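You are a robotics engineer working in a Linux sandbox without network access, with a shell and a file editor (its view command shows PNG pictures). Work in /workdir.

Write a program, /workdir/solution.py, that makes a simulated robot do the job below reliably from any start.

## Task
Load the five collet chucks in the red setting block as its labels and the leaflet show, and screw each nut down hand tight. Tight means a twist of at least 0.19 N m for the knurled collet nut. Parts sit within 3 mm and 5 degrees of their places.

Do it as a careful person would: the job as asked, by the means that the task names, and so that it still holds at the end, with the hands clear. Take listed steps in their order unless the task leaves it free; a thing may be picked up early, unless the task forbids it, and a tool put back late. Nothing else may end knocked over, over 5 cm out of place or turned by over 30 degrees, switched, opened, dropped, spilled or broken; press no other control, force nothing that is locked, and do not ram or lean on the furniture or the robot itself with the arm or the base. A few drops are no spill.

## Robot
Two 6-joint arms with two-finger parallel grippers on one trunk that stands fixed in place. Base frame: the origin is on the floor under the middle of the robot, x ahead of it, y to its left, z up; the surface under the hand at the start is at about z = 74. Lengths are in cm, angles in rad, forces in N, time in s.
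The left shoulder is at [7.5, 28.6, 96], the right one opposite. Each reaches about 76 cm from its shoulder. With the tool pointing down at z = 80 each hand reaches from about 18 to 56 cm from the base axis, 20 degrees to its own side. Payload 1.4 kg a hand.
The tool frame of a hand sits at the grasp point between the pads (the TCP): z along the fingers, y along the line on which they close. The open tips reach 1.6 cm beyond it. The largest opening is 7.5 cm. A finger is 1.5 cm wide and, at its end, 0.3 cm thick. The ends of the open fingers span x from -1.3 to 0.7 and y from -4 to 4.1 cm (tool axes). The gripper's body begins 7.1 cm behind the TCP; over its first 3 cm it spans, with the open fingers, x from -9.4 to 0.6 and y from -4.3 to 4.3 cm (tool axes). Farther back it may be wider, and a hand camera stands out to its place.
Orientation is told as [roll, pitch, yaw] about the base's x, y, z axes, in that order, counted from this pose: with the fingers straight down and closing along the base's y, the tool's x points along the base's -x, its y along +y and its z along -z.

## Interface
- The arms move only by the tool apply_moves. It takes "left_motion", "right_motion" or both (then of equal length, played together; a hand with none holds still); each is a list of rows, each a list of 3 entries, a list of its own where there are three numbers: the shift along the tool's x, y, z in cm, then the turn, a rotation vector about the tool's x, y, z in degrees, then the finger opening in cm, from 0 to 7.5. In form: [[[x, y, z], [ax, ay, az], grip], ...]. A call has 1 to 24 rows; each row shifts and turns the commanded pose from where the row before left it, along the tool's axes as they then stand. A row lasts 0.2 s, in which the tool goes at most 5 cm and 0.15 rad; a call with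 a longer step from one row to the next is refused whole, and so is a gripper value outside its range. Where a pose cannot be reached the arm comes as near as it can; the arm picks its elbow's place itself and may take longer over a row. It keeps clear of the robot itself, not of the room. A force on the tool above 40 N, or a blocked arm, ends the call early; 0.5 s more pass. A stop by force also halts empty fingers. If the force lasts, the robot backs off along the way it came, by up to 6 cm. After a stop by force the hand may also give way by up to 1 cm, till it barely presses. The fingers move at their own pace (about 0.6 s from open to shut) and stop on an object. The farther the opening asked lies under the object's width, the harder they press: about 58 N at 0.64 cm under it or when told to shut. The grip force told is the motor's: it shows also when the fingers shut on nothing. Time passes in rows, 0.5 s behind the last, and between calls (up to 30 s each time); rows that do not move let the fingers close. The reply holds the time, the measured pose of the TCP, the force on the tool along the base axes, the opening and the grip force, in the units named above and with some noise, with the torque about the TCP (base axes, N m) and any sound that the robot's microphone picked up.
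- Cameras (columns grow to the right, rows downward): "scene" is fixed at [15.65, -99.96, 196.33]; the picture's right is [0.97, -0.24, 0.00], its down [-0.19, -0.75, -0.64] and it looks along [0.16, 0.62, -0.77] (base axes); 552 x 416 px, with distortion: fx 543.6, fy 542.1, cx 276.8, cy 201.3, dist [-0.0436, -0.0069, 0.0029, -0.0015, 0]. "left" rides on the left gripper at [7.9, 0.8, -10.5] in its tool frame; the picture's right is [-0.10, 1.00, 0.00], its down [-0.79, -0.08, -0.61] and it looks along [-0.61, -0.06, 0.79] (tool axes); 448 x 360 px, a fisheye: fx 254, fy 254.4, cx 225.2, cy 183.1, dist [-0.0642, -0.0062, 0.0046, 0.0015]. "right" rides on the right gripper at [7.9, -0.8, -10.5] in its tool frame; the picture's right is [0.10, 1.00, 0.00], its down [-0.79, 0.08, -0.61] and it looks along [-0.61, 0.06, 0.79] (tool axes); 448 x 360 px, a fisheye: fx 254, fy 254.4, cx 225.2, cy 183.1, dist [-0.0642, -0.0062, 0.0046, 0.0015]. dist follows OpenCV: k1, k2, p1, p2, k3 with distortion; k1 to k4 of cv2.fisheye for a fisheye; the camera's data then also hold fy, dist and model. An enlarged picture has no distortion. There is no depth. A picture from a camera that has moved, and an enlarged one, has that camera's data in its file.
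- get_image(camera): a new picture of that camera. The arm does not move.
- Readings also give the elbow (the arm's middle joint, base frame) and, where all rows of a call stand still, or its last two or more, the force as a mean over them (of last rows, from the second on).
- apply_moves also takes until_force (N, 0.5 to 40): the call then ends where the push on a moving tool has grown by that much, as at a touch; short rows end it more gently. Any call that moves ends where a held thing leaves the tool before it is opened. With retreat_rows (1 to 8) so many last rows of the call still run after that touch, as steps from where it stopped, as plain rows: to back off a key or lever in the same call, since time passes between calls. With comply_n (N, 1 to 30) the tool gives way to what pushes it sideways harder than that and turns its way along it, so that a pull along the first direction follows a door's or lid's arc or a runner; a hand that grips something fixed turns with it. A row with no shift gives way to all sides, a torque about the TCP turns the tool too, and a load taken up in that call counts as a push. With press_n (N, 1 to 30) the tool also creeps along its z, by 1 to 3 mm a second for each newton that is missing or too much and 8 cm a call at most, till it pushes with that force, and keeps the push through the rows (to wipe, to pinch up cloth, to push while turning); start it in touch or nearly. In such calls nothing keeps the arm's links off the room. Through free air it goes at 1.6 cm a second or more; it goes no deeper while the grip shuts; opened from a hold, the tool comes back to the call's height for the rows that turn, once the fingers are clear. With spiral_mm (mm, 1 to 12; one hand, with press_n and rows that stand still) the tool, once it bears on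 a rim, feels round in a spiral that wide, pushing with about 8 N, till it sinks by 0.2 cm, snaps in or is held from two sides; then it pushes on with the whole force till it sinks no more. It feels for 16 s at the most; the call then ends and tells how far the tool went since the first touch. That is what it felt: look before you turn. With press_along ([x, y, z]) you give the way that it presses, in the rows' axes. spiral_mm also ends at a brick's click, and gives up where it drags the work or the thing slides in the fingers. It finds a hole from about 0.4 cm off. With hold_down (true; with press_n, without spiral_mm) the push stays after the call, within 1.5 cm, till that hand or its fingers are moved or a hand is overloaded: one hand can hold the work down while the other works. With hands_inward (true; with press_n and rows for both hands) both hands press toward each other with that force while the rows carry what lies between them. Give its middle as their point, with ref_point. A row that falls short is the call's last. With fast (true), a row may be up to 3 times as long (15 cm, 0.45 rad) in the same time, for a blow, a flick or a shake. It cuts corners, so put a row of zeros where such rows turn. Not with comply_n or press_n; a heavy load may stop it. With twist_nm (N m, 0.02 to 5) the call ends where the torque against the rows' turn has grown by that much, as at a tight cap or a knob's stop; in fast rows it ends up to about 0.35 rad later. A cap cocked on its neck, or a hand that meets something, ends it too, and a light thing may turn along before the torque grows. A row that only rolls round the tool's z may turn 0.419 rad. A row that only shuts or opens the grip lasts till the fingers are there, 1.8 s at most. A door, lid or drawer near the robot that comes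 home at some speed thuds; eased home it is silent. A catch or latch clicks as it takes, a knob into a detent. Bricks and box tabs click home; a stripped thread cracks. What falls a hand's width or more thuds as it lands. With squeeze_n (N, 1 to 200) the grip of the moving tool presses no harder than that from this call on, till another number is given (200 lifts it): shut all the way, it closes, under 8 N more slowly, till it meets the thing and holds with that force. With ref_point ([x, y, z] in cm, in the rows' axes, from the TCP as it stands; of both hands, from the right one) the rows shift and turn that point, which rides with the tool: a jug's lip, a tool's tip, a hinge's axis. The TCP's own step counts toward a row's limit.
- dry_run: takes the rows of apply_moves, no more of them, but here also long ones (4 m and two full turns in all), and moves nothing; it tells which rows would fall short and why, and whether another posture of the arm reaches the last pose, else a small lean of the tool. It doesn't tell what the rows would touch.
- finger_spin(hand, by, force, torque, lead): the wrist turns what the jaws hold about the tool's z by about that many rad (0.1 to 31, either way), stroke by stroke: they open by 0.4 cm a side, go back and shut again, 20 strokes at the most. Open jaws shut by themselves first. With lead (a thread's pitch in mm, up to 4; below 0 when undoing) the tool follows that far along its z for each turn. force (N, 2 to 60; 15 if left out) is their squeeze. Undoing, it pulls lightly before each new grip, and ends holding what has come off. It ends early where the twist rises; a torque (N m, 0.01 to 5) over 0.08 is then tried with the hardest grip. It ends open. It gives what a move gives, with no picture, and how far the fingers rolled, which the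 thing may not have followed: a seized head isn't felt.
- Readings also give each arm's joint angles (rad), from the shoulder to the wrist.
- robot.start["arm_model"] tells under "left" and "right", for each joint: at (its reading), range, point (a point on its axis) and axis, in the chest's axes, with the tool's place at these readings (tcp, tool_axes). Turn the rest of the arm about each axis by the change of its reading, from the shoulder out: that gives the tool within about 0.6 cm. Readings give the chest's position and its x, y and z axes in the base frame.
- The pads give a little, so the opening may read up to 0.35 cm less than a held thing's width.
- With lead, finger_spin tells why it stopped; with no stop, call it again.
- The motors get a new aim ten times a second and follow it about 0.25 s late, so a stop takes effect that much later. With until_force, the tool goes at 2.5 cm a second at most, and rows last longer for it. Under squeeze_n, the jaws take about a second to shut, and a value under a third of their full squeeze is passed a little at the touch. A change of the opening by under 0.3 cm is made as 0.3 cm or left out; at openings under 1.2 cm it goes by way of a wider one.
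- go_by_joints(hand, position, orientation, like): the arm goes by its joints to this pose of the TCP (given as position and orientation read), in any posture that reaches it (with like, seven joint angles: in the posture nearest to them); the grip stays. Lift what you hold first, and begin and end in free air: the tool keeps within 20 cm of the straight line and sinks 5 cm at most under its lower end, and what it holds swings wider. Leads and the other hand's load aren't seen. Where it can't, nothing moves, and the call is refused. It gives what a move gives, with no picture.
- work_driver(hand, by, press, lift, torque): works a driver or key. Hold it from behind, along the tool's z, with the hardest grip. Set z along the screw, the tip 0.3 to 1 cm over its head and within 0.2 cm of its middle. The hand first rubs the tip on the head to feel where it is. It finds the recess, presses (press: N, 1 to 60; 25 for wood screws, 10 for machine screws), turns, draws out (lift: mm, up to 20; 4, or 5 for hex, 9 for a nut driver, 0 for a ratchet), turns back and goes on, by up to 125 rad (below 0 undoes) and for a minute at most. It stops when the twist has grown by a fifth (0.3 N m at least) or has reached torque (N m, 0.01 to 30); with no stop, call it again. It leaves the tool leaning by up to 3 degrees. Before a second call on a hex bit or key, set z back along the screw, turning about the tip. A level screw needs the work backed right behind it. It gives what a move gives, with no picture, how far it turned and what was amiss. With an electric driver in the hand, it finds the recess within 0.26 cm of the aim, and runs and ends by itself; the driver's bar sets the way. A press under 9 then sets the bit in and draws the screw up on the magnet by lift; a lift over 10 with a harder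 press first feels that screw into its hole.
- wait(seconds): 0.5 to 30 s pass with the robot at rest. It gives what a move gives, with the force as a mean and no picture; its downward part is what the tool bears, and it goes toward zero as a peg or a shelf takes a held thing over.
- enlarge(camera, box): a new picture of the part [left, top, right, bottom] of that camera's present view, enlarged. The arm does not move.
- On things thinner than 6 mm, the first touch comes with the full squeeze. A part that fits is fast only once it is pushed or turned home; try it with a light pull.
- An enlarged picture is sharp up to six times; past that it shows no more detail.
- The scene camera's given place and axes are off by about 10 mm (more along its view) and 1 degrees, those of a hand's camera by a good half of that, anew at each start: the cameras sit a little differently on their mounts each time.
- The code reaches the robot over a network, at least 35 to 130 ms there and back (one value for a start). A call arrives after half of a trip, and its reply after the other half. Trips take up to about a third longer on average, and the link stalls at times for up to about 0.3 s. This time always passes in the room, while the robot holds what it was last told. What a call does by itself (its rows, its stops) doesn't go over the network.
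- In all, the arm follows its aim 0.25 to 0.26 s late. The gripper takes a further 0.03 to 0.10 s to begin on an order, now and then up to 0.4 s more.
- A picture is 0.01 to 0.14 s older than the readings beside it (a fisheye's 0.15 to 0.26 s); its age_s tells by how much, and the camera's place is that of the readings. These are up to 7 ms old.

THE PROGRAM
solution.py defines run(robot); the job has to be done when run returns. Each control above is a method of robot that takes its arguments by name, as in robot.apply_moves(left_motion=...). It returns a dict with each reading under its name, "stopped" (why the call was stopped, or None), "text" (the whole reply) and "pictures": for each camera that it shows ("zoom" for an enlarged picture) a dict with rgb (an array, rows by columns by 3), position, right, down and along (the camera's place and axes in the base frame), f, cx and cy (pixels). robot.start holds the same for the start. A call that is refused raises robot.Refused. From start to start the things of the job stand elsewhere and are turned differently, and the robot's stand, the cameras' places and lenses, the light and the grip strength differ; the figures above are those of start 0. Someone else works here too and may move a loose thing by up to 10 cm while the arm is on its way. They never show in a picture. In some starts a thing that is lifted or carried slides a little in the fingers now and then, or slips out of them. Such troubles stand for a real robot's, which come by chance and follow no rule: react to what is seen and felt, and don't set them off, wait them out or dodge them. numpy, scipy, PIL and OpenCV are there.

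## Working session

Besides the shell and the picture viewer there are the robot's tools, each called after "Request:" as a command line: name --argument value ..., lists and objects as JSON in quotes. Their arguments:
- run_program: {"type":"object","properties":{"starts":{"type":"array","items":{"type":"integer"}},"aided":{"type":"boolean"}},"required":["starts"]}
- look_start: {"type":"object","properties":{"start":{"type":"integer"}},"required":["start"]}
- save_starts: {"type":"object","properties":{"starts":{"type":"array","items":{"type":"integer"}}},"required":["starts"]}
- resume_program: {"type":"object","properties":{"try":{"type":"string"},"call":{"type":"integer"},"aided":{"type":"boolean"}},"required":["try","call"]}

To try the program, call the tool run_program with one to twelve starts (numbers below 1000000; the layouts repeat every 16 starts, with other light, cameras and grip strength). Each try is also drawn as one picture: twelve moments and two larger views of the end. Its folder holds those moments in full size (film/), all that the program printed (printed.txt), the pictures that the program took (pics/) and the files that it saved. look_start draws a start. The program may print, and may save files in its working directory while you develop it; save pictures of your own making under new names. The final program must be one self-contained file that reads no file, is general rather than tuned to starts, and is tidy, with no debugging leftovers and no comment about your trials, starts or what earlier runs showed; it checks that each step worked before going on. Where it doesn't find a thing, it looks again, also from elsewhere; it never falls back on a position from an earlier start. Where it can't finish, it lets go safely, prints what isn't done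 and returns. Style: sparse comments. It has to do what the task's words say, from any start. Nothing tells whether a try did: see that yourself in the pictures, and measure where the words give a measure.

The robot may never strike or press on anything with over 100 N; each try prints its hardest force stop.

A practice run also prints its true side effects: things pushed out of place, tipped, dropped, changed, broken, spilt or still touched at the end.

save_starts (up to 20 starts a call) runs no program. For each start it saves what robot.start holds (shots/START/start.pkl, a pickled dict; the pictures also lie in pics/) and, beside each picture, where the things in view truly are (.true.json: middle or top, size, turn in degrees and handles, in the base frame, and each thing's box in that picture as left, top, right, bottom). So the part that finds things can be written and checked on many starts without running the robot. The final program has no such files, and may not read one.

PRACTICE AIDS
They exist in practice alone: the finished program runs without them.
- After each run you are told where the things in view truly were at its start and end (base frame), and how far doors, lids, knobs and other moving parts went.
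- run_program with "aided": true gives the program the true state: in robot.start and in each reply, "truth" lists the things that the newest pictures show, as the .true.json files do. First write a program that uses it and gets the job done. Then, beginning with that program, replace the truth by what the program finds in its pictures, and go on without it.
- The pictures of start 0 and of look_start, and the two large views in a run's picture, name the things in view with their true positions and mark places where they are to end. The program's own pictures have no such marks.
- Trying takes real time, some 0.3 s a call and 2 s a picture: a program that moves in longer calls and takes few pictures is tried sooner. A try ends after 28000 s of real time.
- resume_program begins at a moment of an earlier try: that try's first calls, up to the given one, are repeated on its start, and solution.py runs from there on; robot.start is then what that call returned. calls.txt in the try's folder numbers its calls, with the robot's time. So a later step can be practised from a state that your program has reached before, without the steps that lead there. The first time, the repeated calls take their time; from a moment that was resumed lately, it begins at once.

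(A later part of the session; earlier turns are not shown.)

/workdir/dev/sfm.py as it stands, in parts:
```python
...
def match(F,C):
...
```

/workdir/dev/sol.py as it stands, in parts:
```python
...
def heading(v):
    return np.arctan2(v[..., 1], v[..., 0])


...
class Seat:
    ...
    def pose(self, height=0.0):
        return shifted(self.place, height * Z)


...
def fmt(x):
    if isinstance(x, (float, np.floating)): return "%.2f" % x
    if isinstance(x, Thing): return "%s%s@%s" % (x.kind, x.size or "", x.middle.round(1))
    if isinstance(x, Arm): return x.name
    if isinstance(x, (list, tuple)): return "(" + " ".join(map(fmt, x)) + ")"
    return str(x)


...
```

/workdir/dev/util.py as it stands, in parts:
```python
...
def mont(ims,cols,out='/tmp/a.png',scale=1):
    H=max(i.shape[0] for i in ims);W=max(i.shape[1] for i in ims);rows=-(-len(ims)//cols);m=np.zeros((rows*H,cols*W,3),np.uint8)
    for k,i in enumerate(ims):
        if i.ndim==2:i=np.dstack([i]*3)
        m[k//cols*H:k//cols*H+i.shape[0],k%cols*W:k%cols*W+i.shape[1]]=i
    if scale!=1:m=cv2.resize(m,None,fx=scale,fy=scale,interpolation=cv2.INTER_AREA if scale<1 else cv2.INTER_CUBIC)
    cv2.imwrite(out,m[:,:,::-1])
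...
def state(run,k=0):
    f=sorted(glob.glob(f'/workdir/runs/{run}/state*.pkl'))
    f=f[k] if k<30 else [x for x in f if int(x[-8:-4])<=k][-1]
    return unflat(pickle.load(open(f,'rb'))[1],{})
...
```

```bash
cd /workdir; cat dev/st.py dev/calls.py; grep -n "" runs/022_start67/log.txt | sed -n 1,75p | cut -c1-220
```

```text
"""st.py RUNPREFIX: one line per MOVE"""
import sys,glob,re
for d in sorted(sum((glob.glob(f'/workdir/runs/{p}*') for p in sys.argv[1:]),[])):
    print('==',d.split('/')[-1]);cur=None;t0=0
    for l in open(d+'/log.txt'):
        m=re.match(r'\[(\d+) t(\d+) r(\d+) c(\d+)\] (n\d+_)?(\w+) ?(.*)',l)
        if not m:
            if 'SOUND' in l or 'Error' in l: print(' !'+l.strip()[:70],end='')
            continue
        n,t,r,c,pic,tag,w=m.groups();v=w.replace('[',' ').replace(']',' ').split()
        if tag=='MOVE':
            k=re.match(r'(\w+)@\[(.*?)\] (\w)\w+ (\S+) to (\w+) \[.*\] (\S+) (\S+)',w);p=k[2].split()
            print(f"\n{n} {k[1]}({float(p[0]):.0f},{float(p[1]):.0f}){k[3]} c{float(k[4]):.1f}>{k[5][:2]} g{float(k[6]):.1f}/{float(k[7]):.0f}",end='')
        elif tag=='pregrasp': print(f" p{v[0][2:]}",end='')
        elif tag=='hold':
            big=max(abs(float(x)) for x in v[1:4]);print(f" h{v[0][2:]}"+(f"({big:.1f})" if big>.5 else ''),end='')
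        elif tag=='guide' and float(v[0])<.5: print(f" G{v[0][2:]}",end='')
        elif tag=='locate': print(f" L{v[0][2:]}/{v[1][2:]}z{float(v[4]):.2f}",end='')
        elif tag=='slot': print(f" s{float(v[0]):.0f}",end='')
        elif tag=='surround': print(f" S{float(v[2]):.0f}",end='')
        elif tag=='twist': print('|' if 'torque' in w else 'x' if 'left the' in w else '.',end='')
        elif tag=='tightened': print(f" T{v[1]}",end='')
        elif tag=='TROUBLE': print(' !!'+re.sub(r'stopped in row \d+ \(\w+ hand\): |; the commanded.*','',w),end='')
        elif tag in('inspect','found','sweep'): print(f" <{tag}{pic or ''}{w[w.rfind('missing'):] if tag=='found' else ''}>",end='')
        elif tag=='END': print(f"\nEND t{t} r{r} c{c}",end='')
    print()
from util import *
import sys
M=moves(sys.argv[1])
for n,name,kw,r in (M if isinstance(M,list) else M.values()):
    if int(sys.argv[2])<=n<=int(sys.argv[3]):
        h=[h for h in('left','right') if h+'_motion' in kw]
        print(n,name,h,len(kw[h[0]+'_motion']) if h else '',{k:v for k,v in kw.items() if 'motion' not in k})
        for a in h: print('    ',np.array(r[a+'_position']),np.degrees(r[a+'_orientation']).round(),'F',np.array(r[a+'_ft_force']),'T',np.array(r[a+'_torque']),'w',r[a+'_width'],r[a+'_grasp_force'],np.array(r[a+'_joint angles']),(r['stopped'] or '')[:50])
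1:[37 t40 r183 c25] found (cutter9@[ 50.6 -43.5  79.7] cutter6@[ 49.6 -35.6  79.1] cutter10@[ 49.  -31.6  78.4] cutter8@[ 51.1 -47.5  78. ] cutter12@[ 50.1 -39.5  78.6] chuck@[39.2 -3.1 76.1] chuck@[50.  42.5 75.9] chuck
2:[38 t67 r202 c25] watch 24.92 63.77
3:[40 t71 r207 c25] watch 28.45 60.61
4:[42 t76 r213 c25] watch 28.81 47.46
5:[43 t76 r216 c26] n001_inspect [24.31 34.7  75.87] (chuck@[26.9 31.5 76. ]) (0.69) () ()
6:[43 t76 r217 c27] SAVED 
7:[43 t76 r217 c27] MOVE chuck@[50.  42.5 75.9] left 1.85 to 6 [51.3   7.5  74.75] 7.79 80.00
8:[45 t81 r224 c27] n002_pregrasp 0.79 [ 0.04  0.   -0.07]
9:[49 t84 r230 c27] n003_pregrasp 0.81 [ 0.01 -0.05  0.01]
10:[54 t91 r239 c27] closed 4.46 4.55 [ 0.01  0.04  0.05 -0.    0.    0.  ]
11:[60 t109 r266 c28] watch 23.04 21.63
12:[62 t109 r271 c28] n004_hold 0.77 [ 0.21 -0.05  0.15] [-0.03 -0.36  0.  ]
13:[64 t109 r275 c28] n005_guide 0.73
14:[64 t109 r275 c28] n006_hold 0.69 [ 0.07 -0.23  0.23] [-0.04 -1.31 -0.03]
15:[65 t111 r278 c28] steer 0 [0.02 0.08 0.1 ] [-0.52  0.44  0.  ]
16:[67 t111 r282 c28] n007_guide 0.81
17:[67 t111 r282 c28] n008_hold 0.75 [-0.04  0.08 -0.17] [0.04 0.49 0.01]
18:[68 t113 r284 c28] steer 0 [-0.01  0.07 -0.11] [-0.65 -0.14  0.  ]
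19:[69 t115 r287 c28] steer 0 [-0.2   0.16 -0.18] [-1.   -0.59  0.  ]
20:[70 t116 r289 c28] steer 0 [-0.07 -0.08  0.02] [ 0.07 -0.11  0.  ]
21:[73 t121 r295 c28] SAVED 
22:[75 t121 r300 c29] n009_locate 0.77 0.67 [-0.02 -0.18  0.78] [ 0.   -0.01  1.  ]
23:[78 t129 r309 c29] n010_surround left 3.07 -132.00 0.73 [-0.02  0.05  0.03]
24:  call 87 apply_moves {'twist_nm': 0.35} -> stopped in row 3 (left hand): the torque grew by the amount asked; the commanded pose is now the measured one
25:[87 t152 r345 c29] twist 2.59 -132.00 -114.63 -1.27 [2.1 0.5 1.6] [-0.02 -0.18 -0.02] stopped in row 3 (left hand): the torque grew by the amount asked; the commanded pose is now the measured one
26:[93 t157 r360 c29] n011_locate 0.81 0.78 [ 0.05 -0.14 -0.18] [-0.    0.02  1.  ]
27:[93 t157 r360 c29] SAVED 
28:[93 t157 r360 c30] MOVE chuck@[53.  24.8 76. ] left 2.01 to 8 [51.29  1.1  74.75] 8.82 40.00
29:[95 t160 r366 c30] n012_pregrasp 0.80 [-0.08 -0.06 -0.03]
30:[99 t164 r372 c30] n013_pregrasp 0.84 [ 0.1  -0.08  0.1 ]
31:[105 t171 r380 c30] closed 4.54 4.55 [-0.13  0.08  0.09  0.   -0.01 -0.  ]
32:[110 t187 r404 c30] watch 25.56 34.38
33:[112 t187 r409 c33] n014_hold 0.63 [-0.06  0.07  0.06] [ 0.14  0.06 -0.  ]
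34:[114 t187 r415 c33] n015_guide 0.77
35:[114 t187 r415 c33] n016_hold 0.74 [ 0.05  0.26 -0.06] [ 0.47  0.66 -0.01]
36:[115 t192 r418 c33] steer 0 [ 0.03  0.03 -0.09] [ 0.61 -0.17  0.  ]
37:[117 t192 r422 c33] n017_guide 0.79
38:[117 t192 r422 c33] n018_hold 0.76 [ 0.15  0.12 -0.06] [-0.06 -1.02  0.01]
39:[118 t194 r425 c33] steer 0 [ 0.07 -0.    0.14] [0.04 0.65 0.  ]
40:[119 t196 r428 c33] steer 0 [-0.1  -0.06 -0.15] [0.04 0.64 0.  ]
41:[121 t198 r431 c33] steer 1 [-0.06  0.02 -0.03] [-0.09  0.8   0.  ]
42:[124 t203 r437 c33] SAVED 
43:[126 t203 r440 c33] n019_locate 0.86 0.69 [-0.01  0.05  0.59] [-0.01 -0.01  1.  ]
44:[129 t210 r449 c34] n020_surround left 3.23 -132.00 0.72 [-0.04  0.08  0.21]
45:[137 t236 r489 c34] twist 2.66 -132.00 -131.31 -1.02 [-2.4 -2.4  7.7] [ 0.1  -0.27  0.38] None
46:[142 t242 r501 c34] n021_locate 0.74 0.66 [ 0.08 -0.   -0.08] [-0.01 -0.01  1.  ]
47:[142 t242 r501 c34] SAVED 
48:[142 t242 r501 c34] MOVE chuck@[26.9 31.5 76. ] left 4.74 to 12 [ 51.27 -18.1   74.75] 10.35 90.00
49:[145 t251 r512 c35] n022_pregrasp 0.84 [-0.05 -0.03  0.06]
50:[148 t254 r516 c35] n023_pregrasp 0.84 [-0.11 -0.11  0.05]
51:[151 t258 r521 c35] closed 2.63 2.72 [-0.01 -0.01  0.09  0.   -0.    0.01]
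52:[159 t285 r568 c35] watch 23.46 29.84
53:[161 t285 r574 c37] n024_hold 0.45 [ 6.55 -0.3   1.88] [ 13.54 -33.76  -0.42]
54:[163 t293 r587 c37] watch 23.46 29.84
55:[165 t293 r590 c38] n025_guide 0.76
56:[165 t293 r593 c40] n026_hold 0.71 [ 3.54 -3.55  1.54] [ 14.06 -28.85  -0.37]
57:[165 t293 r593 c40] TROUBLE out of reach
58:[165 t293 r593 c40] SAVED 
59:[166 t297 r598 c40] ASIDE chuck@[ 52.2 -19.2  91.6] 9 [51.28 -5.3  74.75] 106.24
60:[166 t297 r598 c40] TROUBLE the chuck cannot be put there in this grip
61:[166 t297 r598 c40] SAVED 
62:[167 t298 r600 c40] ASIDE chuck@[ 52.2 -19.2  91.6] None [36.27  8.05 76.3 ] 0.00
63:[171 t310 r620 c40] steer 1 [ 0.33 -0.49  0.31] [-0.23  0.31  0.41]
64:[173 t313 r625 c40] steer 1 [ 0.08 -0.6   0.75] [-0.31  0.41  0.7 ]
65:[177 t317 r632 c41] MOVE chuck@[31.6  4.3 75.9] left 2.78 to 10 [ 51.27 -11.7   74.75] 8.30 70.00
66:[179 t320 r636 c41] n027_pregrasp 0.81 [-0.01  0.11 -0.06]
67:[182 t322 r639 c41] n028_pregrasp 0.82 [ 0.04 -0.1   0.01]
68:[185 t327 r644 c41] closed 4.57 4.55 [-0.01 -0.01 -0.01 -0.   -0.    0.  ]
69:[189 t340 r661 c41] watch 28.52 24.04
70:[191 t340 r664 c41] n029_hold 0.72 [ 0.01 -0.06  0.12] [-0.14 -0.24 -0.  ]
71:[193 t340 r668 c42] n030_guide 0.59
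72:[193 t340 r668 c42] n031_hold 0.72 [-0.01 -0.13  0.32] [-0.02 -0.09  0.  ]
73:[195 t344 r672 c42] steer 1 [ 0.05  0.07 -0.12] [0.09 0.42 0.  ]
74:[197 t344 r675 c42] n032_guide 0.61
75:[197 t344 r675 c42] n033_hold 0.62 [ 0.15 -0.03 -0.09] [-0.03  0.08  0.  ]
```

```bash
cd /workdir; ls runs/022_start67 | grep -v "^n[0-9]\|^state"; ls runs/022_start67/film; cat runs/022_start67/*.txt | grep -i -n "rack" | head; cd dev; python3 calls.py 022_start67 151 177 | cut -c1-230; python3 - <<'E'
from util import *
s=state('022_start67',0)
for t in s['things']: print(fmt(t), np.degrees(heading(t.pose[:3,0])))
E
```

```text
calls.txt
film
film.png
log.txt
moves.pkl
pics
printed.txt
solution.py
00_0s.png
01_67s.png
02_153s.png
03_251s.png
04_399s.png
05_752s.png
06_928s.png
07_1269s.png
08_1562s.png
09_1928s.png
10_2633s.png
11_2793s.png
151 apply_moves ['left'] 1 {'squeeze_n': 200}
     [23.58 33.68 77.15] [ 28. -10. 131.] F [0.2 0.8 0.2] T [0.02 0.01 0.02] w 2.63 51.5 [-0.42  0.47  0.    2.31  0.88  1.59  1.91] 
152 apply_moves ['left'] 4 {}
     [23.58 33.57 77.24] [ 28. -10. 131.] F [ 3.3  0.6 -6.7] T [0.12 0.19 0.  ] w 2.63 50.9 [-0.42  0.46  0.    2.31  0.88  1.58  1.91] 
153 apply_moves ['left'] 3 {}
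     [23.43 33.47 79.19] [ 28. -10. 131.] F [-0.4  1.4 -6.3] T [0.12 0.14 0.  ] w 2.63 51.1 [-0.42  0.39  0.    2.3   0.96  1.58  1.91] 
154 apply_moves ['right'] 15 {}
     [ 20.44 -38.44 103.65] [  2. -21. -31.] F [1.5 0.7 1.8] T [ 0.    0.   -0.06] w 7.49 0.0 [-0.56 -0.54  0.    1.99  1.32  1.54 -0.01] 
155 apply_moves ['left'] 24 {}
     [25.04 32.95 86.03] [ 14.  -6. 120.] F [-2.   1.1 -6. ] T [ 0.09  0.1  -0.03] w 2.59 51.0 [-0.33  0.01  0.    2.32  1.06  1.63  1.79] 
156 apply_moves ['left'] 24 {}
     [ 43.31  24.38 101.46] [-40. -23.  78.] F [-3.9  2.1 -7.8] T [ 0.02  0.19 -0.03] w 2.56 51.0 [ 0.16 -0.2   0.    2.07  0.52  1.85  1.26] 
157 apply_moves ['left'] 7 {}
     [ 52.8   15.66 102.74] [-43. -45.  63.] F [-2.1  1.3 -3.9] T [ 0.09  0.31 -0.06] w 2.56 50.8 [0.39 0.15 0.   1.8  0.24 2.05 0.91] 
158 apply_moves ['left'] 20 {}
     [ 52.58 -17.68  94.4 ] [ 87. -86. -87.] F [-6.6 10.2 -2.3] T [-0.05  0.17  0.  ] w 2.56 51.1 [ 1.01  1.1   0.    1.07 -0.6   2.58 -0.07] 
159 apply_moves ['right'] 11 {}
     [ 51.27 -28.33  90.53] [ 59.  -9. -11.] F [-5.7  1.4 -0.4] T [-0.06  0.05 -0.01] w 7.49 0.1 [-0.28  0.9   0.    1.12  1.11  0.53 -0.18] 
162 apply_moves ['left'] 8 {}
     [ 52.1  -17.55 104.51] [ 30. -73. -49.] F [-0.9  0.3 -7.2] T [0.   0.05 0.02] w 2.56 51.0 [0.95 0.85 0.   0.89 0.15 2.19 0.04] 
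163 apply_moves ['left'] 13 {}
     [ 51.67 -17.15  95.72] [  4. -53. -54.] F [ 7.6 -7.8 -3.2] T [0.19 0.15 0.03] w 2.56 51.4 [ 0.8   0.98  0.    0.71  0.52  1.54 -0.08] 
166 wait []  {'seconds': 0.5}
167 wait []  {'seconds': 0.5}
168 apply_moves ['left'] 18 {}
     [ 38.07  -5.13 100.04] [  11.  -19. -112.] F [-2.1  3.4 -8.3] T [-0.07  0.01  0.07] w 2.56 50.8 [ 0.84  0.62  0.    0.93  1.27  1.36 -1.06] 
169 apply_moves ['left'] 14 {}
     [28.52  2.34 86.14] [  -2.   -1. -146.] F [ 1.4 -1.5 -5.4] T [0.   0.13 0.04] w 2.56 51.0 [ 1.    0.44  0.    1.76  0.98  1.55 -1.55] 
170 apply_moves ['left'] 10 {}
     [28.75  1.74 78.15] [  -1.    0. -147.] F [-2.2 -0.5 -1.3] T [ 0.11 -0.04  0.03] w 2.56 50.9 [ 1.01  0.59  0.    1.89  0.67  1.57 -1.55] 
171 apply_moves ['left'] 3 {}
     [28.63  1.9  77.1 ] [   0.    0. -147.] F [ 0.3 -2.8  2.3] T [-0.01 -0.02  0.  ] w 2.56 51.4 [ 1.02  0.6   0.    1.94  0.6   1.57 -1.55] 
172 apply_moves ['left'] 4 {}
     [28.51  1.95 76.95] [   1.    1. -147.] F [-3.7  2.7  6.5] T [-0.04 -0.15 -0.06] w 2.56 50.8 [ 1.02  0.59  0.    1.97  0.56  1.59 -1.55] 
173 apply_moves ['left'] 3 {}
     [28.39  1.85 76.78] [   2.    0. -147.] F [-3.5 -2.5  9.8] T [ 0.12 -0.2   0.  ] w 2.56 51.1 [ 1.02  0.59  0.    1.98  0.55  1.57 -1.54] 
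174 apply_moves ['left'] 4 {}
     [28.38  1.8  76.82] [   2.    0. -147.] F [-3.4  1.7  1.5] T [ 0.03 -0.12  0.08] w 2.56 50.8 [ 1.02  0.58  0.    1.98  0.55  1.57 -1.55] 
175 apply_moves ['left'] 1 {}
     [28.41  1.86 76.68] [   2.    0. -147.] F [-1.9  1.8  1.3] T [ 0.02 -0.01  0.04] w 3.89 0.0 [ 1.02  0.59  0.    1.97  0.55  1.57 -1.55] 
176 apply_moves ['left'] 6 {}
     [28.25  2.42 80.94] [   1.    0. -147.] F [-0.6 -0.4 -0.7] T [-0.02 -0.06  0.04] w 3.89 0.1 [ 1.02  0.48  0.    1.94  0.7   1.57 -1.55] 
block@[51.3 -5.3 78.2] -0.07166726185522464
rack@[36.4 24.8 77.9] 0.06346779797569203
stand@[ 50.  -39.6  75.3] 7.31185465338619
strip@[ 40.7 -34.4  75. ] -0.03361231424245402
leaflet@[77.  -2.2 86.7] -3.4377467707275393
cutter9@[ 50.6 -43.5  79.7] 6.320471326978061e-05
cutter6@[ 49.6 -35.6  79.1] 0.00025598889788829645
cutter10@[ 49.  -31.6  78.4] -0.00039043532060406344
cutter8@[ 51.1 -47.5  78. ] -0.0028137516218587175
cutter12@[ 50.1 -39.5  78.6] -0.00010129093373831112
chuck@[39.2 -3.1 76.1] 179.934493272055
chuck@[50.  42.5 75.9] 39.08906582063422
chuck@[45.3  8.3 76.1] -89.72214245967832
chuck@[53.  24.8 76. ] -62.07544632624601
nut@[ 32.6 -24.1  75.1] -0.0004757664148138202
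nut@[27.9 -9.  75.1] -0.0009061490534704908
nut@[ 64.3 -41.3  75.1] 0.001888277659781894
nut@[ 60.3 -26.5  75.1] -0.0003392845298935856
nut@[38.4  1.3 75.1] 0.002872434614774854
collet6@[ 38.4 -12.9  75.8] -0.0006769077627636712
collet8@[ 51.2 -60.6  75.9] 0.00024690546639665503
collet10@[ 43.7 -10.5  75.9] 0.00010120604913784031
collet9@[ 33.2 -46.2  75.9] -0.0004641533061519097
collet12@[ 28.4 -39.3  75.7] 0.00976489836939567
chuck@[26.9 31.5 76. ] 135.1934690491816
```

```bash
cd /workdir/dev; python3 - <<'E'
from util import *
F=sorted(glob.glob('/workdir/runs/022_start67/film/*.png'))
ims=[cv2.imread(f)[...,::-1] for f in F]
print([i.shape for i in ims][:2])
mont([ims[i] for i in (3,4,5,11)],2)
E
```

```text
[(400, 640, 3), (400, 640, 3)]
```

View /tmp/a.png

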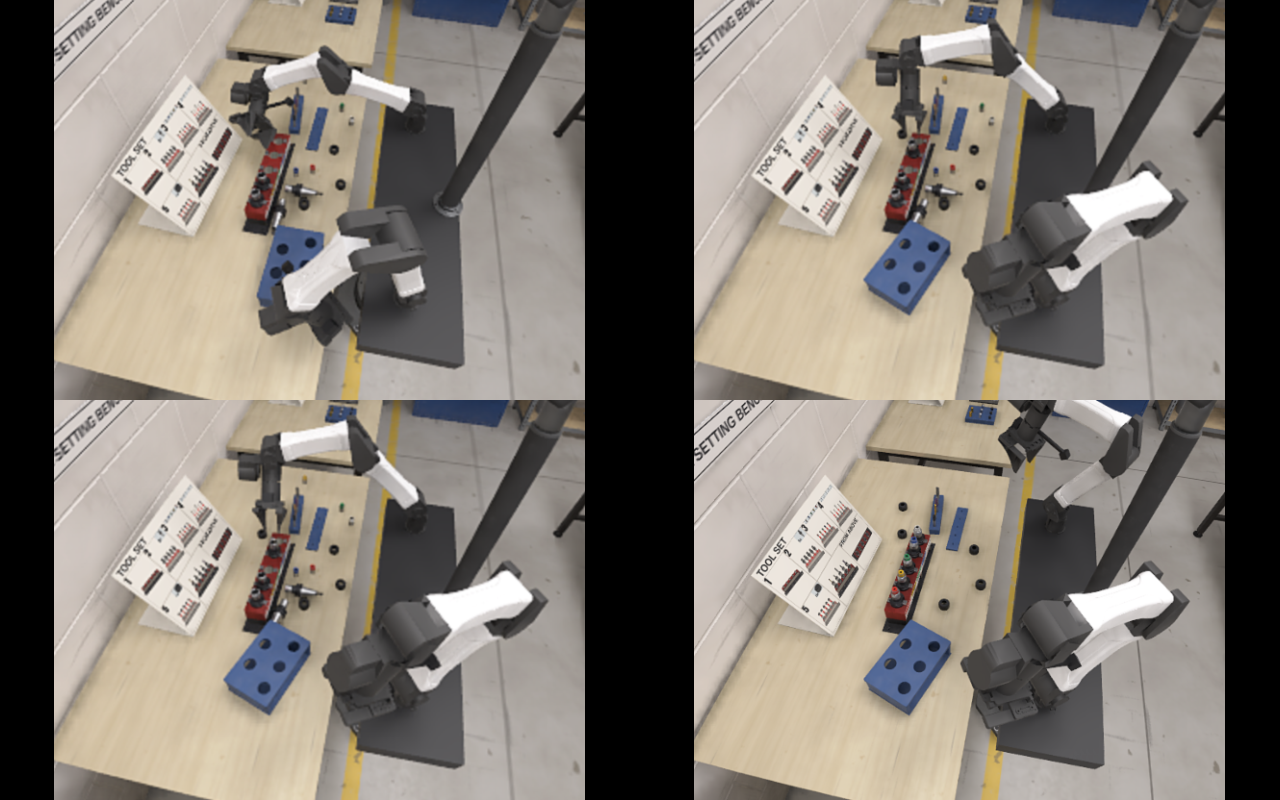

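```bash
cd /workdir/dev; cat > q.py <<'E'
import glob,re,collections
rows=[]
for d in sorted(glob.glob('/workdir/runs/02[012]_*')):
    cur=None
    for l in open(d+'/log.txt'):
        m=re.match(r'\[(\d+) t(\d+) r(\d+) c(\d+)\] (n\d+_)?(\w+) ?(.*)',l)
        if not m:
            if cur and 'left the' in l: cur['slip']=1
            continue
        n,t,r,c,pic,tag,w=m.groups();v=w.replace('[',' ').replace(']',' ').split()
        if tag=='MOVE':
            cur=None
            k=re.match(r'(\w+)@\[(.*?)\] (\w)\w+ (\S+) to (\w+) \[.*\] (\S+) (\S+)',w)
            if k[1]=='chuck':
                cur=dict(run=d[-11:],n=n,z=float(k[2].split()[2]),cost=k[4],to=k[5],g=k[6],lean=k[7],slip=0,holds=[],w=None,tr=[]);rows.append(cur)
        elif cur and tag=='closed': cur['w']=v[1];cur['wm']=v[0]
        elif cur and tag=='hold': cur['holds'].append(round(sum(float(x)**2 for x in v[4:7])**.5))
        elif cur and tag=='TROUBLE': cur['tr'].append(w[:30])
print(collections.Counter((r['w'],r['z']>78,r['slip']) for r in rows))
for r in rows:
    if r['z']<78 and (r['w']!='4.55' or max(r['holds'] or [0])>6): print(*r.values())
E
python3 q.py
```

```text
Counter({('2.72', False, 0): 79, ('4.55', False, 0): 59, ('2.76', False, 0): 7, (None, False, 0): 5, ('2.85', False, 0): 5, ('4.55', False, 1): 3, ('2.72', True, 0): 2, ('2.72', False, 1): 1, ('2.76', False, 1): 1})
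020_start34 53 75.9 0.45 12 11.08 40.00 0 [1, 1, 0] 2.72 [] 2.66
020_start34 126 76.1 0.81 10 10.44 70.00 0 [2, 1, 0] 2.72 [] 2.66
020_start34 154 76.1 1.23 8 10.35 90.00 0 [1, 0, 1] 2.72 [] 2.63
020_start34 217 75.9 2.96 6 11.21 60.00 0 [4, 3, 1] 2.72 [] 2.66
020_start34 259 76.1 1.77 None 10.32 110.00 0 [2] 2.72 [] 2.59
020_start34 278 75.9 0.75 9 10.44 70.00 0 [1, 1, 0] 2.72 [] 2.66
020_start35 43 76.0 0.62 8 11.10 50.00 0 [3, 2, 0] 2.72 ['the chuck does not drop over t'] 2.66
020_start35 229 75.9 1.26 9 10.35 90.00 0 [1, 1, 1] 2.72 [] 2.55
020_start35 273 75.9 2.78 6 11.98 70.00 0 [29, 2, 0] 2.76 [] 2.62
020_start35 365 76.1 3.64 None 10.45 100.00 0 [1] 2.72 [] 2.62
020_start35 383 76.3 1.23 12 10.35 90.00 0 [1, 1, 1, 1] 2.72 [] 2.62
020_start35 432 76.1 5.96 None 11.20 130.00 0 [38, 15] 2.76 ['the chuck cannot be put there '] 2.62
020_start35 456 76.3 0.81 10 10.44 70.00 0 [] None ['the chuck is not where it was']
020_start35 464 75.9 2.02 10 11.04 60.00 0 [4, 0, 0] 2.72 [] 2.66
020_start36 37 75.9 0.44 6 11.08 40.00 0 [9, 1, 1, 0, 1] 2.72 [] 2.59
020_start36 93 75.9 0.45 12 11.08 40.00 0 [3, 2, 1] 2.72 [] 2.66
020_start36 203 76.1 1.86 None 11.20 120.00 0 [28] 2.76 [] 2.61
020_start36 224 75.9 0.75 8 10.44 70.00 0 [2, 1, 0] 2.72 [] 2.62
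020_start36 289 76.2 0.81 10 10.44 70.00 0 [3, 1, 0] 2.72 [] 2.66
020_start36 319 76.1 6.19 None 10.28 113.05 0 [1] 2.72 [] 2.58
020_start36 339 76.0 0.70 9 11.29 40.00 0 [1, 0, 0] 2.72 [] 2.64
020_start37 99 76.1 1.23 9 10.35 90.00 0 [1, 0, 0] 2.72 [] 2.58
020_start37 127 75.9 1.78 12 11.21 60.00 0 [1, 1, 1] 2.72 [] 2.58
020_start37 227 76.1 1.86 10 10.90 70.00 0 [] 2.72 ['the chuck is not between the f'] 0.00
020_start37 287 76.1 1.55 None 10.32 110.00 0 [2] 2.72 [] 2.58
020_start37 305 75.9 0.74 8 11.17 50.00 0 [1, 0, 0] 2.72 [] 2.64
020_start37 350 76.0 3.99 None 5.94 73.11 0 [19, 0] 2.85 ['the chuck cannot be put there '] 2.78
020_start37 371 76.3 0.81 10 10.44 70.00 0 [1, 0, 1, 1] 2.72 [] 2.64
020_start38 53 75.9 0.75 9 10.44 70.00 0 [1, 0, 1] 2.72 [] 2.65
020_start38 82 76.2 0.99 10 10.39 80.00 0 [1, 0, 0] 2.72 [] 2.65
020_start38 114 76.1 1.00 12 10.39 80.00 0 [1, 1, 3, 0] 2.72 [] 2.65
020_start38 164 75.9 1.65 None 10.95 80.00 0 [3] 2.72 [] 2.69
020_start38 183 76.2 2.91 8 11.42 40.00 0 [1, 1, 0] 2.72 ['the chuck does not drop over t'] 2.65
020_start38 332 76.1 3.04 6 11.21 60.00 0 [4, 1, 0] 2.72 [] 2.61
020_start39 43 75.9 3.14 8 10.75 80.00 0 [1, 0, 1] 2.72 [] 2.64
020_start39 72 76.1 1.34 None 10.30 110.00 1 [] 2.72 ['stopped in row 8 (left hand): '] 2.57
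020_start39 93 76.0 1.58 10 10.60 90.00 0 [1, 0, 1] 2.72 ['the chuck does not drop over t'] 2.64
020_start39 294 76.2 0.63 12 11.10 50.00 0 [6, 1, 1] 2.72 [] 2.66
020_start39 351 75.9 5.78 None 11.09 70.00 0 [1] 2.72 [] 2.64
020_start39 369 75.9 0.88 6 11.08 40.00 0 [1, 0, 0] 2.72 [] 2.66
020_start39 430 76.2 0.81 9 10.44 70.00 0 [2, 0, 0, 1, 0] 2.72 [] 2.64
020_start40 81 76.2 0.64 12 11.10 50.00 0 [20] 2.72 ['the chuck cannot be put there ', 'the chuck cannot be put there ', 'the chuck cannot be put there ', 'out of reach', 'out of reach', 'out of reach', 'out of reach', 'out of reach', 'out of reach'] 2.66
020_start41 55 76.2 0.95 9 11.10 60.00 0 [3, 3, 1] 2.72 [] 2.64
020_start41 95 76.1 2.79 6 11.21 60.00 0 [4, 1, 0] 2.72 [] 2.64
020_start41 141 75.9 3.68 None 11.65 80.00 0 [2] 2.76 [] 2.56
020_start41 161 76.0 0.71 8 11.29 40.00 0 [1, 0, 1, 1, 2, 2] 2.72 [] 2.65
020_start41 205 75.8 5.17 None 5.34 102.67 0 [4] 2.85 [] 2.81
020_start41 227 75.9 0.74 10 11.17 50.00 0 [1, 1, 1, 1, 0] 2.72 [] 2.65
020_start41 285 76.2 1.17 None 10.32 100.00 0 [1] 2.72 [] 2.58
020_start41 306 76.2 0.62 12 11.10 50.00 0 [15, 1, 0] 2.72 [] 2.65
020_start42 55 76.1 1.17 12 10.44 70.00 0 [1, 0, 1, 1] 2.72 [] 2.61
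020_start42 278 75.9 2.20 None 5.98 80.00 0 [0] 2.85 [] 2.87
020_start42 296 76.2 0.68 6 11.10 60.00 0 [3, 2, 1, 0] 2.72 [] 2.64
020_start42 376 75.9 1.02 10 11.21 60.00 0 [3, 1, 0] 2.72 [] 2.67
020_start42 439 76.3 1.00 8 11.10 50.00 0 [2, 0, 1, 1, 0, 0] 2.72 [] 2.64
020_start43 81 75.8 0.75 8 10.44 70.00 0 [2, 0, 0] 2.72 [] 2.65
020_start43 109 76.1 0.99 9 10.39 80.00 0 [22, 1, 0] 2.72 [] 2.65
020_start43 182 76.0 1.06 6 11.08 70.00 0 [] None ['the chuck is not where it was']
020_start43 240 75.8 0.59 6 11.10 60.00 0 [27, 1, 1] 2.72 [] 2.66
020_start43 313 75.9 3.78 None 10.75 80.00 0 [0] 2.72 [] 2.64
020_start43 331 76.1 0.81 12 10.44 70.00 0 [0] 2.72 ['stopped in row 14 (left hand):'] 2.65
020_start43 353 76.3 0.76 10 11.10 60.00 0 [24, 17] 2.72 ['the chuck cannot be put there ', 'the chuck cannot be put there ', 'the chuck cannot be put there ', 'the chuck cannot be put there ', 'the chuck cannot be put there ', 'the chuck cannot be put there ', 'the chuck cannot be put there ', 'the chuck cannot be put there '] 2.66
020_start44 37 75.9 0.51 8 11.10 50.00 0 [3, 1, 1, 0] 2.72 [] 2.66
020_start44 102 76.1 0.62 6 11.10 50.00 0 [3, 1, 1] 2.72 [] 2.66
020_start44 178 76.2 0.77 12 11.08 40.00 0 [1, 1, 0, 0] 2.72 [] 2.66
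020_start44 223 76.2 0.79 10 11.10 60.00 0 [2, 1, 0] 2.72 [] 2.65
020_start44 265 75.8 1.78 None 11.20 110.00 0 [21] 2.76 [] 2.65
020_start44 285 76.3 0.80 9 10.44 70.00 0 [5, 0, 0, 0] 2.72 [] 2.65
020_start45 54 75.8 0.56 8 11.10 50.00 0 [3, 1, 0] 2.72 [] 2.67
020_start45 115 76.1 0.62 10 11.10 50.00 0 [2, 2, 0] 2.72 [] 2.67
020_start45 156 75.9 0.90 9 10.44 70.00 0 [0, 1, 0] 2.72 [] 2.64
020_start45 183 76.1 1.23 12 10.35 90.00 0 [1, 1, 1] 2.72 [] 2.64
020_start45 210 76.1 2.90 6 10.60 90.00 0 [1, 3, 2, 3, 0] 2.72 [] 2.64
022_start63 404 76.1 2.24 12 11.08 40.00 0 [0, 0, 0] 2.72 [] 2.65
022_start64 135 76.1 2.38 8 11.08 40.00 0 [31] 2.72 ['the chuck cannot be put there '] 2.66
022_start64 251 76.2 2.21 10 10.44 70.00 0 [2, 1, 0] 2.72 [] 2.65
022_start64 286 76.0 3.79 6 11.98 70.00 0 [3, 0, 1] 2.76 ['stopped in row 13 (left hand):'] 2.58
022_start65 248 76.1 3.11 None 8.45 90.00 0 [] None ['the chuck is not where it was']
022_start65 332 76.0 2.15 8 10.44 70.00 0 [2, 0, 0] 2.72 [] 2.63
022_start66 224 76.2 2.19 6 8.15 80.00 0 [1, 0, 0, 11, 2, 2, 0] 4.55 ['stopped in row 3 (right hand):'] 4.56
022_start66 275 75.9 4.38 12 11.21 60.00 0 [3, 1, 1] 2.72 [] 2.64
022_start67 142 76.0 4.74 12 10.35 90.00 0 [36, 32] 2.72 ['out of reach', 'the chuck cannot be put there '] 2.63
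022_start67 972 76.1 5.54 12 12.11 60.00 0 [] None ['the chuck is not where it was']
022_start67 980 76.1 3.46 12 11.32 50.00 0 [13, 0, 0] 2.72 [] 2.59
022_start68 514 76.2 10.64 None 11.17 112.68 1 [] 2.76 ['stopped in row 14 (left hand):'] 2.56
022_start68 612 75.9 3.71 10 10.39 80.00 0 [6, 3, 0] 2.72 [] 2.63
022_start69 110 75.9 3.36 8 12.11 60.00 0 [5, 2, 1, 0] 2.76 [] 2.55
022_start69 188 76.2 2.03 6 11.10 50.00 0 [6, 1, 1] 2.72 [] 2.66
022_start69 242 76.2 5.22 12 11.08 70.00 0 [25, 1, 0] 2.72 [] 2.59
022_start71 43 75.9 4.44 10 10.75 80.00 0 [0, 0, 0, 0, 0] 2.72 [] 2.63
022_start71 85 75.9 7.03 9 11.28 60.00 0 [19, 1, 1] 2.72 ['the chuck does not drop over t', 'the chuck does not drop over t', 'the chuck does not drop over t', 'the chuck does not drop over t', 'the chuck does not drop over t', 'the chuck does not drop over t'] 2.63
022_start71 1062 76.3 2.02 12 11.10 50.00 0 [14, 0, 0, 0] 2.72 [] 2.65
022_start72 87 75.9 5.92 12 12.34 50.00 0 [] None ['the chuck is not where it was', 'a chuck is not to be found', 'a chuck is not to be found', 'a chuck is not to be found']
022_start73 170 75.9 4.90 10 10.90 70.00 0 [5, 1, 2, 0] 2.72 [] 2.61
022_start73 207 76.3 7.40 None 4.90 134.99 0 [] 2.85 [] 2.92
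022_start73 301 76.2 2.50 6 11.10 60.00 0 [7, 3, 4, 1] 2.72 [] 2.65
022_start75 128 76.1 2.45 6 11.08 70.00 0 [8, 1, 0] 2.72 [] 2.65
022_start75 178 75.9 5.48 12 10.75 80.00 0 [1, 0, 1] 2.72 [] 2.65
022_start75 242 76.1 8.55 None 5.93 73.72 0 [] 2.85 [] 2.85
```

```bash
cd /workdir; awk -F'[][ ]' '($2>=286 && $2<=345) || /call 3[0-4]/' runs/022_start64/log.txt | cut -c1-200; cd dev; python3 calls.py 022_start64 320 331 | cut -c1-200
```

```text
[286 t470 r849 c41] n045_locate 0.74 0.63 [ 0.03  0.04 -0.13] [0.01 0.01 1.  ]
[286 t470 r849 c41] SAVED 
[286 t470 r849 c41] MOVE chuck@[26.7 32.1 76. ] left 3.79 to 6 [51.22  2.88 74.75] 11.98 70.00
[288 t474 r856 c42] n046_pregrasp 0.76 [-0.07  0.07 -0.08]
[290 t476 r859 c42] n047_pregrasp 0.70 [ 0.27 -0.1   0.14]
[293 t480 r864 c42] closed 2.58 2.76 [ 0.1   0.02  0.04 -0.    0.01 -0.  ]
[299 t496 r892 c42] watch 25.60 25.04
[301 t496 r895 c42] n048_hold 0.69 [-0.11 -0.32  0.46] [ 0.69 -2.63  0.  ]
[303 t496 r898 c42] n049_guide 0.82
[303 t496 r898 c43] n050_hold 0.66 [ 0.01 -0.46 -0.03] [-0.01  0.11 -0.01]
[305 t499 r903 c43] steer 1 [-0.07 -0.19 -0.18] [ 0.35 -0.22  0.  ]
[307 t499 r907 c43] n051_guide 0.76
[307 t499 r910 c45] n052_hold 0.60 [ 0.18  0.18 -0.06] [ 0.26 -0.81  0.03]
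[308 t503 r917 c45] steer 0 [0.18 0.33 0.13] [-0.33  0.22  0.  ]
[309 t505 r920 c45] steer 0 [ 0.08 -0.03  0.09] [-0.13  0.5   0.  ]
[310 t506 r922 c45] steer 0 [ 0.   -0.01  0.09] [-0.14  0.45  0.  ]
[313 t511 r929 c45] SAVED 
[315 t511 r932 c46] n053_locate 0.66 0.64 [-0.11  0.14  0.67] [-0.   -0.01  1.  ]
[318 t520 r942 c46] n054_surround left 3.10 -132.00 0.75 [-0.06  0.14  0.13]
  call 328 apply_moves {'twist_nm': 0.35} -> stopped in row 13 (left hand): the force on the tool passed its limit at 40 N (the readings are from after the stop); the commanded pose is now the measure
[328 t541 r975 c46] twist 2.58 -132.00 -80.94 -1.06 [ 0.  -0.3  1.4] [-0.02  0.07 -0.07] stopped in row 13 (left hand): the force on the tool passed its limit at 40 N (the readings are from after the 
[328 t541 r975 c46] TROUBLE stopped in row 13 (left hand): the force on the tool passed its limit at 40 N (the readings are from after the stop); the commanded pose is now the measured one
[328 t541 r975 c46] SAVED 
[334 t545 r986 c46] n055_locate 0.56 0.53 [-0.01  0.07 -0.15] [0.   0.01 1.  ]
[334 t545 r986 c46] SAVED 
[334 t545 r986 c47] SAVED 
[334 t545 r987 c48] MOVE collet12@[40.  -7.6 75.8] right 0.34 to 12 [ 51.28 -22.72  85.  ] 3.42 10.00
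[337 t555 r1000 c48] n056_pregrasp 0.85 [ 0.05  0.15 -0.02]
[340 t558 r1004 c48] n057_pregrasp 0.80 [-0.08 -0.11  0.01]
[344 t562 r1010 c48] closed 1.81 1.95 [ 0.04  0.2   0.22 -0.   -0.    0.  ]
320 apply_moves ['left'] 1 {}
     [49.65  2.26 88.94] [  4. -38.  32.] F [-2.8  3.7 -0.9] T [-0.03 -0.04  0.05] w 3.85 0.1 [0.7  0.99 0.   0.75 1.25 2.22 1.23] 
321 apply_moves ['left'] 1 {}
     [49.58  2.36 89.01] [  5. -38.  32.] F [-2.1  2.  -1.5] T [-0.05  0.    0.02] w 3.85 0.0 [0.7  0.99 0.   0.75 1.26 2.22 1.23] 
322 apply_moves ['left'] 4 {}
     [50.38  2.94 87.4 ] [  4. -38.  32.] F [ 2.4 -2.4  0.9] T [0.   0.01 0.02] w 3.85 0.1 [0.68 0.99 0.   0.82 1.17 2.22 1.2 ] 
323 apply_moves ['left'] 5 {}
     [50.95  3.15 86.79] [  4. -38.  32.] F [-4.1  4.3  0.1] T [-0.01  0.02 -0.02] w 3.85 0.0 [0.67 1.   0.   0.82 1.14 2.21 1.19] 
324 apply_moves ['left'] 3 {}
     [50.9   3.26 86.17] [  4. -38.  32.] F [ 1.9 -1.9 -0.3] T [ 0.03 -0.02 -0.01] w 3.85 0.0 [0.67 1.   0.   0.85 1.11 2.21 1.19] 
325 apply_moves ['left'] 1 {'squeeze_n': 40}
     [50.83  3.33 86.11] [  4. -37.  32.] F [ 0.5 -2.2  0.1] T [-0.04 -0.15  0.01] w 2.65 35.1 [0.66 1.   0.   0.85 1.12 2.21 1.2 ] 
326 apply_moves ['left'] 8 {}
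     [50.63  3.27 85.86] [  4. -37.  32.] F [ 2.4 -1.8 11.2] T [-0.08 -0.06  0.02] w 2.65 34.2 [0.66 1.   0.   0.85 1.12 2.2  1.2 ] 
327 apply_moves ['left'] 24 {'twist_nm': 0.35}
     [50.92  3.6  85.64] [  1. -37. -20.] F [ 1.1 -0.9 11.4] T [ 0.05 -0.09  0.13] w 2.62 33.5 [0.56 0.65 0.   1.55 0.31 1.71 0.17] 
328 apply_moves ['left'] 24 {'twist_nm': 0.35}
     [51.15  3.73 85.04] [ -1. -38. -46.] F [ 0.  -0.3  1.4] T [-0.02  0.07 -0.07] w 2.58 36.8 [ 0.48  0.67  0.    1.55  0.29  1.35 -0.26] stopped in row 13 (left hand): the force on the to
329 wait []  {'seconds': 0.5}
330 apply_moves ['left'] 1 {}
     [51.14  3.73 85.04] [ -1. -38. -46.] F [ 0.2 -0.4  1. ] T [ 0.02 -0.01 -0.01] w 2.58 36.7 [ 0.48  0.67  0.    1.55  0.29  1.35 -0.26] 
331 apply_moves ['left'] 1 {}
     [51.16  3.75 85.04] [ -1. -38. -46.] F [ 0.1 -0.9  0.1] T [-0.02 -0.03  0.01] w 3.78 0.1 [ 0.48  0.67  0.    1.55  0.29  1.35 -0.26] 
```

```bash
cd /workdir; python3 dev/st.py 022_start68 | cut -c1-330 | head -32
```

```text
== 022_start68
 <foundmissing ((chuck 0))> <inspectn001_> <inspectn002_> <inspectn003_> <inspectn004_> <inspectn005_> <inspectn006_> <inspectn007_> <inspectn008_>
88 chuck(47,11)r c1.5>12 g8.9/30 p71 p76 !!the held thing left the tool <inspectn011_> <foundmissing ((chuck 0) (chuck 0))> <inspectn012_> <inspectn013_> <inspectn014_> <inspectn015_> <inspectn016_> <inspectn017_> <inspectn018_> <inspectn019_>
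205 chuck(51,55)l c1.6>9 g8.7/40 p76 p74 h62 h63 h66 L63/63z0.68 S-108. !!the arm was blocked L65/68z0.62 S-108| L61/70z0.57 S-108| L64/62z0.60 S-108| L70/68z0.55 S-108| L66/79z-0.11
327 chuck(56,51)l c2.7>No g7.7/110 p80 p83
346 chuck(49,49)l c1.7>6 g8.4/60 p90 p83 h64 h53 h54 L69/59z0.88 S-132. L65/67z0.73 S-132| L68/55z0.50 S-132| L72/53z0.26
428 chuck(65,31)l c3.5>No g7.6/120 p82 p85
449 chuck(38,55)l c1.7>12 g8.4/60 p82 p85 h68 h69 h66 L58/52z0.77 S-132. L62/64z0.74 S-132| L56/60z0.02
514 chuck(50,25)l c10.6>No g11.2/113 p67 p80 !!the held thing left the tool <inspectn070_> <foundmissing ()>
588 chuck(42,59)l c2.4>8 g8.2/80 p86 p80 !!the held thing left the tool <inspectn073_>
612 chuck(36,-29)r c3.7>10 g10.4/80 p71 p74 h59(0.9) h59 h57 L65/61z0.76 S-120. L58/61z0.59 S-120| L57/63z0.46 S-120| L71/79z-0.03
699 chuck(41,59)l c2.9>No g7.7/100 p75 p79
721 chuck(36,52)l c2.0>8 g8.6/50 p63 p77 h64 h62 h71 h70 L56/63z0.08
758 collet10(36,-21)r c0.8>10 g3.3/30 p85 p82 h63 h75 h75 L80/78z0.05
791 collet6(34,-15)l c0.8>6 g3.3/30 p86 p84 G29 h65 G32 h66 G37 h65 G33 h67 G38 h70 G31 h67 G39 h64 G28 h63 G32 h64 G35 h66 G28 h58 G32 h64 G36 h66 G33 h68 G33 h75 G30 h66 G34 h62 G33 h65 G34 h64 G35 h71 !!the collet does not go in h86
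925 collet6(36,0)l c0.8>6 g3.0/40 p91 p93 G47 h78 G49 h77 G46 h78 G45 h76 G46 h72 G46 h69 h74 G46 h73 G48 h75 !!the collet does not go in h99
993 collet6(37,-9)l c1.6>6 g3.3/30 p90 p91 G38 h74 G36 h59 G37 h72 G39 h71 G38 h78 G35 h79 G35 h81 G38 h79 G37 h83 G40 h79 G34 h71 G39 h84 G35 h83 G38 h84 G37 h84 G35 h80 G38 h79 G36 h86 !!the collet does not go in h85
1111 collet8(42,-0)l c1.8>8 g3.3/30 p91 p93 h74 h86 L77/90z0.09
1135 collet6(45,-4)l c0.8>6 g3.3/30 p91 p90 G32 h65 G43 h59 G44 h60 G43 h58 G43 h60 G37 h66 G44 h59 G39 h53 G40 h57 G41 h56 G40 h60 !!the collet does not go in h88
1215 collet6(39,-15)l c0.8>6 g3.3/30 p90 p91 G34 h68 G32 h86 G36 h85 G33 h58 G30 h66 G34 h86 G36 h78 G34 h83 G31 h68 G33 h77 G31 h79 G36 h85 G37 h89 G32 h67 G35 h70 G34 h78 !!the collet does not go in h86
1323 collet9(48,-0)r c1.9>9 g3.5/40 p87 p85 p86 h62 h74 h71 h66 h78 L69/73z0.09
1366 collet6(49,12)l c0.8>6 g3.0/40 p92 p92 G42 h77 G43 h72 h74 G49 h71 G49 h72 h68 G48 h65 h74 G43 h65 G47 h72 G46 h71 !!the collet does not go in h93
1444 collet6(44,10)l c0.7>6 g3.0/40 p92 p91 h94 h82 h87 G48 h87 h86 G46 h83 h89 h89 G45 h94 G45 h91 G41 h82 G46 h57 G46 h85 !!the collet does not go in h99
1531 collet6(39,-4)l c1.9>6 g3.2/40 p95 p96 G41 h75 G43 h83 G41 h78 G41 h73 G37 h80 G39 h82 G41 h79 G36 h80 G36 h75 G39 h82 !!the collet does not go in h95
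1601 collet6(41,7)l c2.5>6 g3.0/40 p91 p92 G43 h85 G41 h75 h80 h83 G40 h77 G44 h82 G47 h88 h81 G43 h67 h69 G44 h75 G43 h72 G49 h92 G47 h80 G44 h81 !!the collet does not go in h98
1699 collet6(40,1)l c3.3>6 g3.6/30 p92 p91 G33 h68 G32 h73 G31 h84 G32 h84 G31 h63 G35 h61 G31 h68 G30 h74 G32 h68 G31 h81 G31 h77 G31 h78 G34 h76 !!the collet does not go in h94
1782 collet6(45,-3)r c4.8>6 g3.1/50 p94 p94 G36 h63 G41 h61 G41 h58 G43 h59 G44 h67 G42 h60 G40 h62 !!out of reach h85
1835 collet6(49,16)r c4.8>6 g2.5/50 p94 p95 G39 h72 G40 h68 G45 h69 G40 h65 G40 h68 G41 h69 G37 h70 G37 h65 G42 h72 G43 h70 !!the collet does not go in h85
1901 collet6(37,-2)r c5.4>6 g3.1/50 p91 p92 G36 h67 G40 h60 G43 h61 G42 h55 G45 h57 G46 h63 G41 h63 !!out of reach h86(0.6)
1959 collet6(50,8)l c7.5>6 g3.3/40 p90 p90 G48 h77 G44 h87 G37 h89 G44 h88 G40 h88 G34 h91 G44 h59 G43 h83 G42 h88 G37 h73 G43 h66 G45 h77 G41 h60 h67 !!the collet does not go in h93
END t2620 r5430 c177
```

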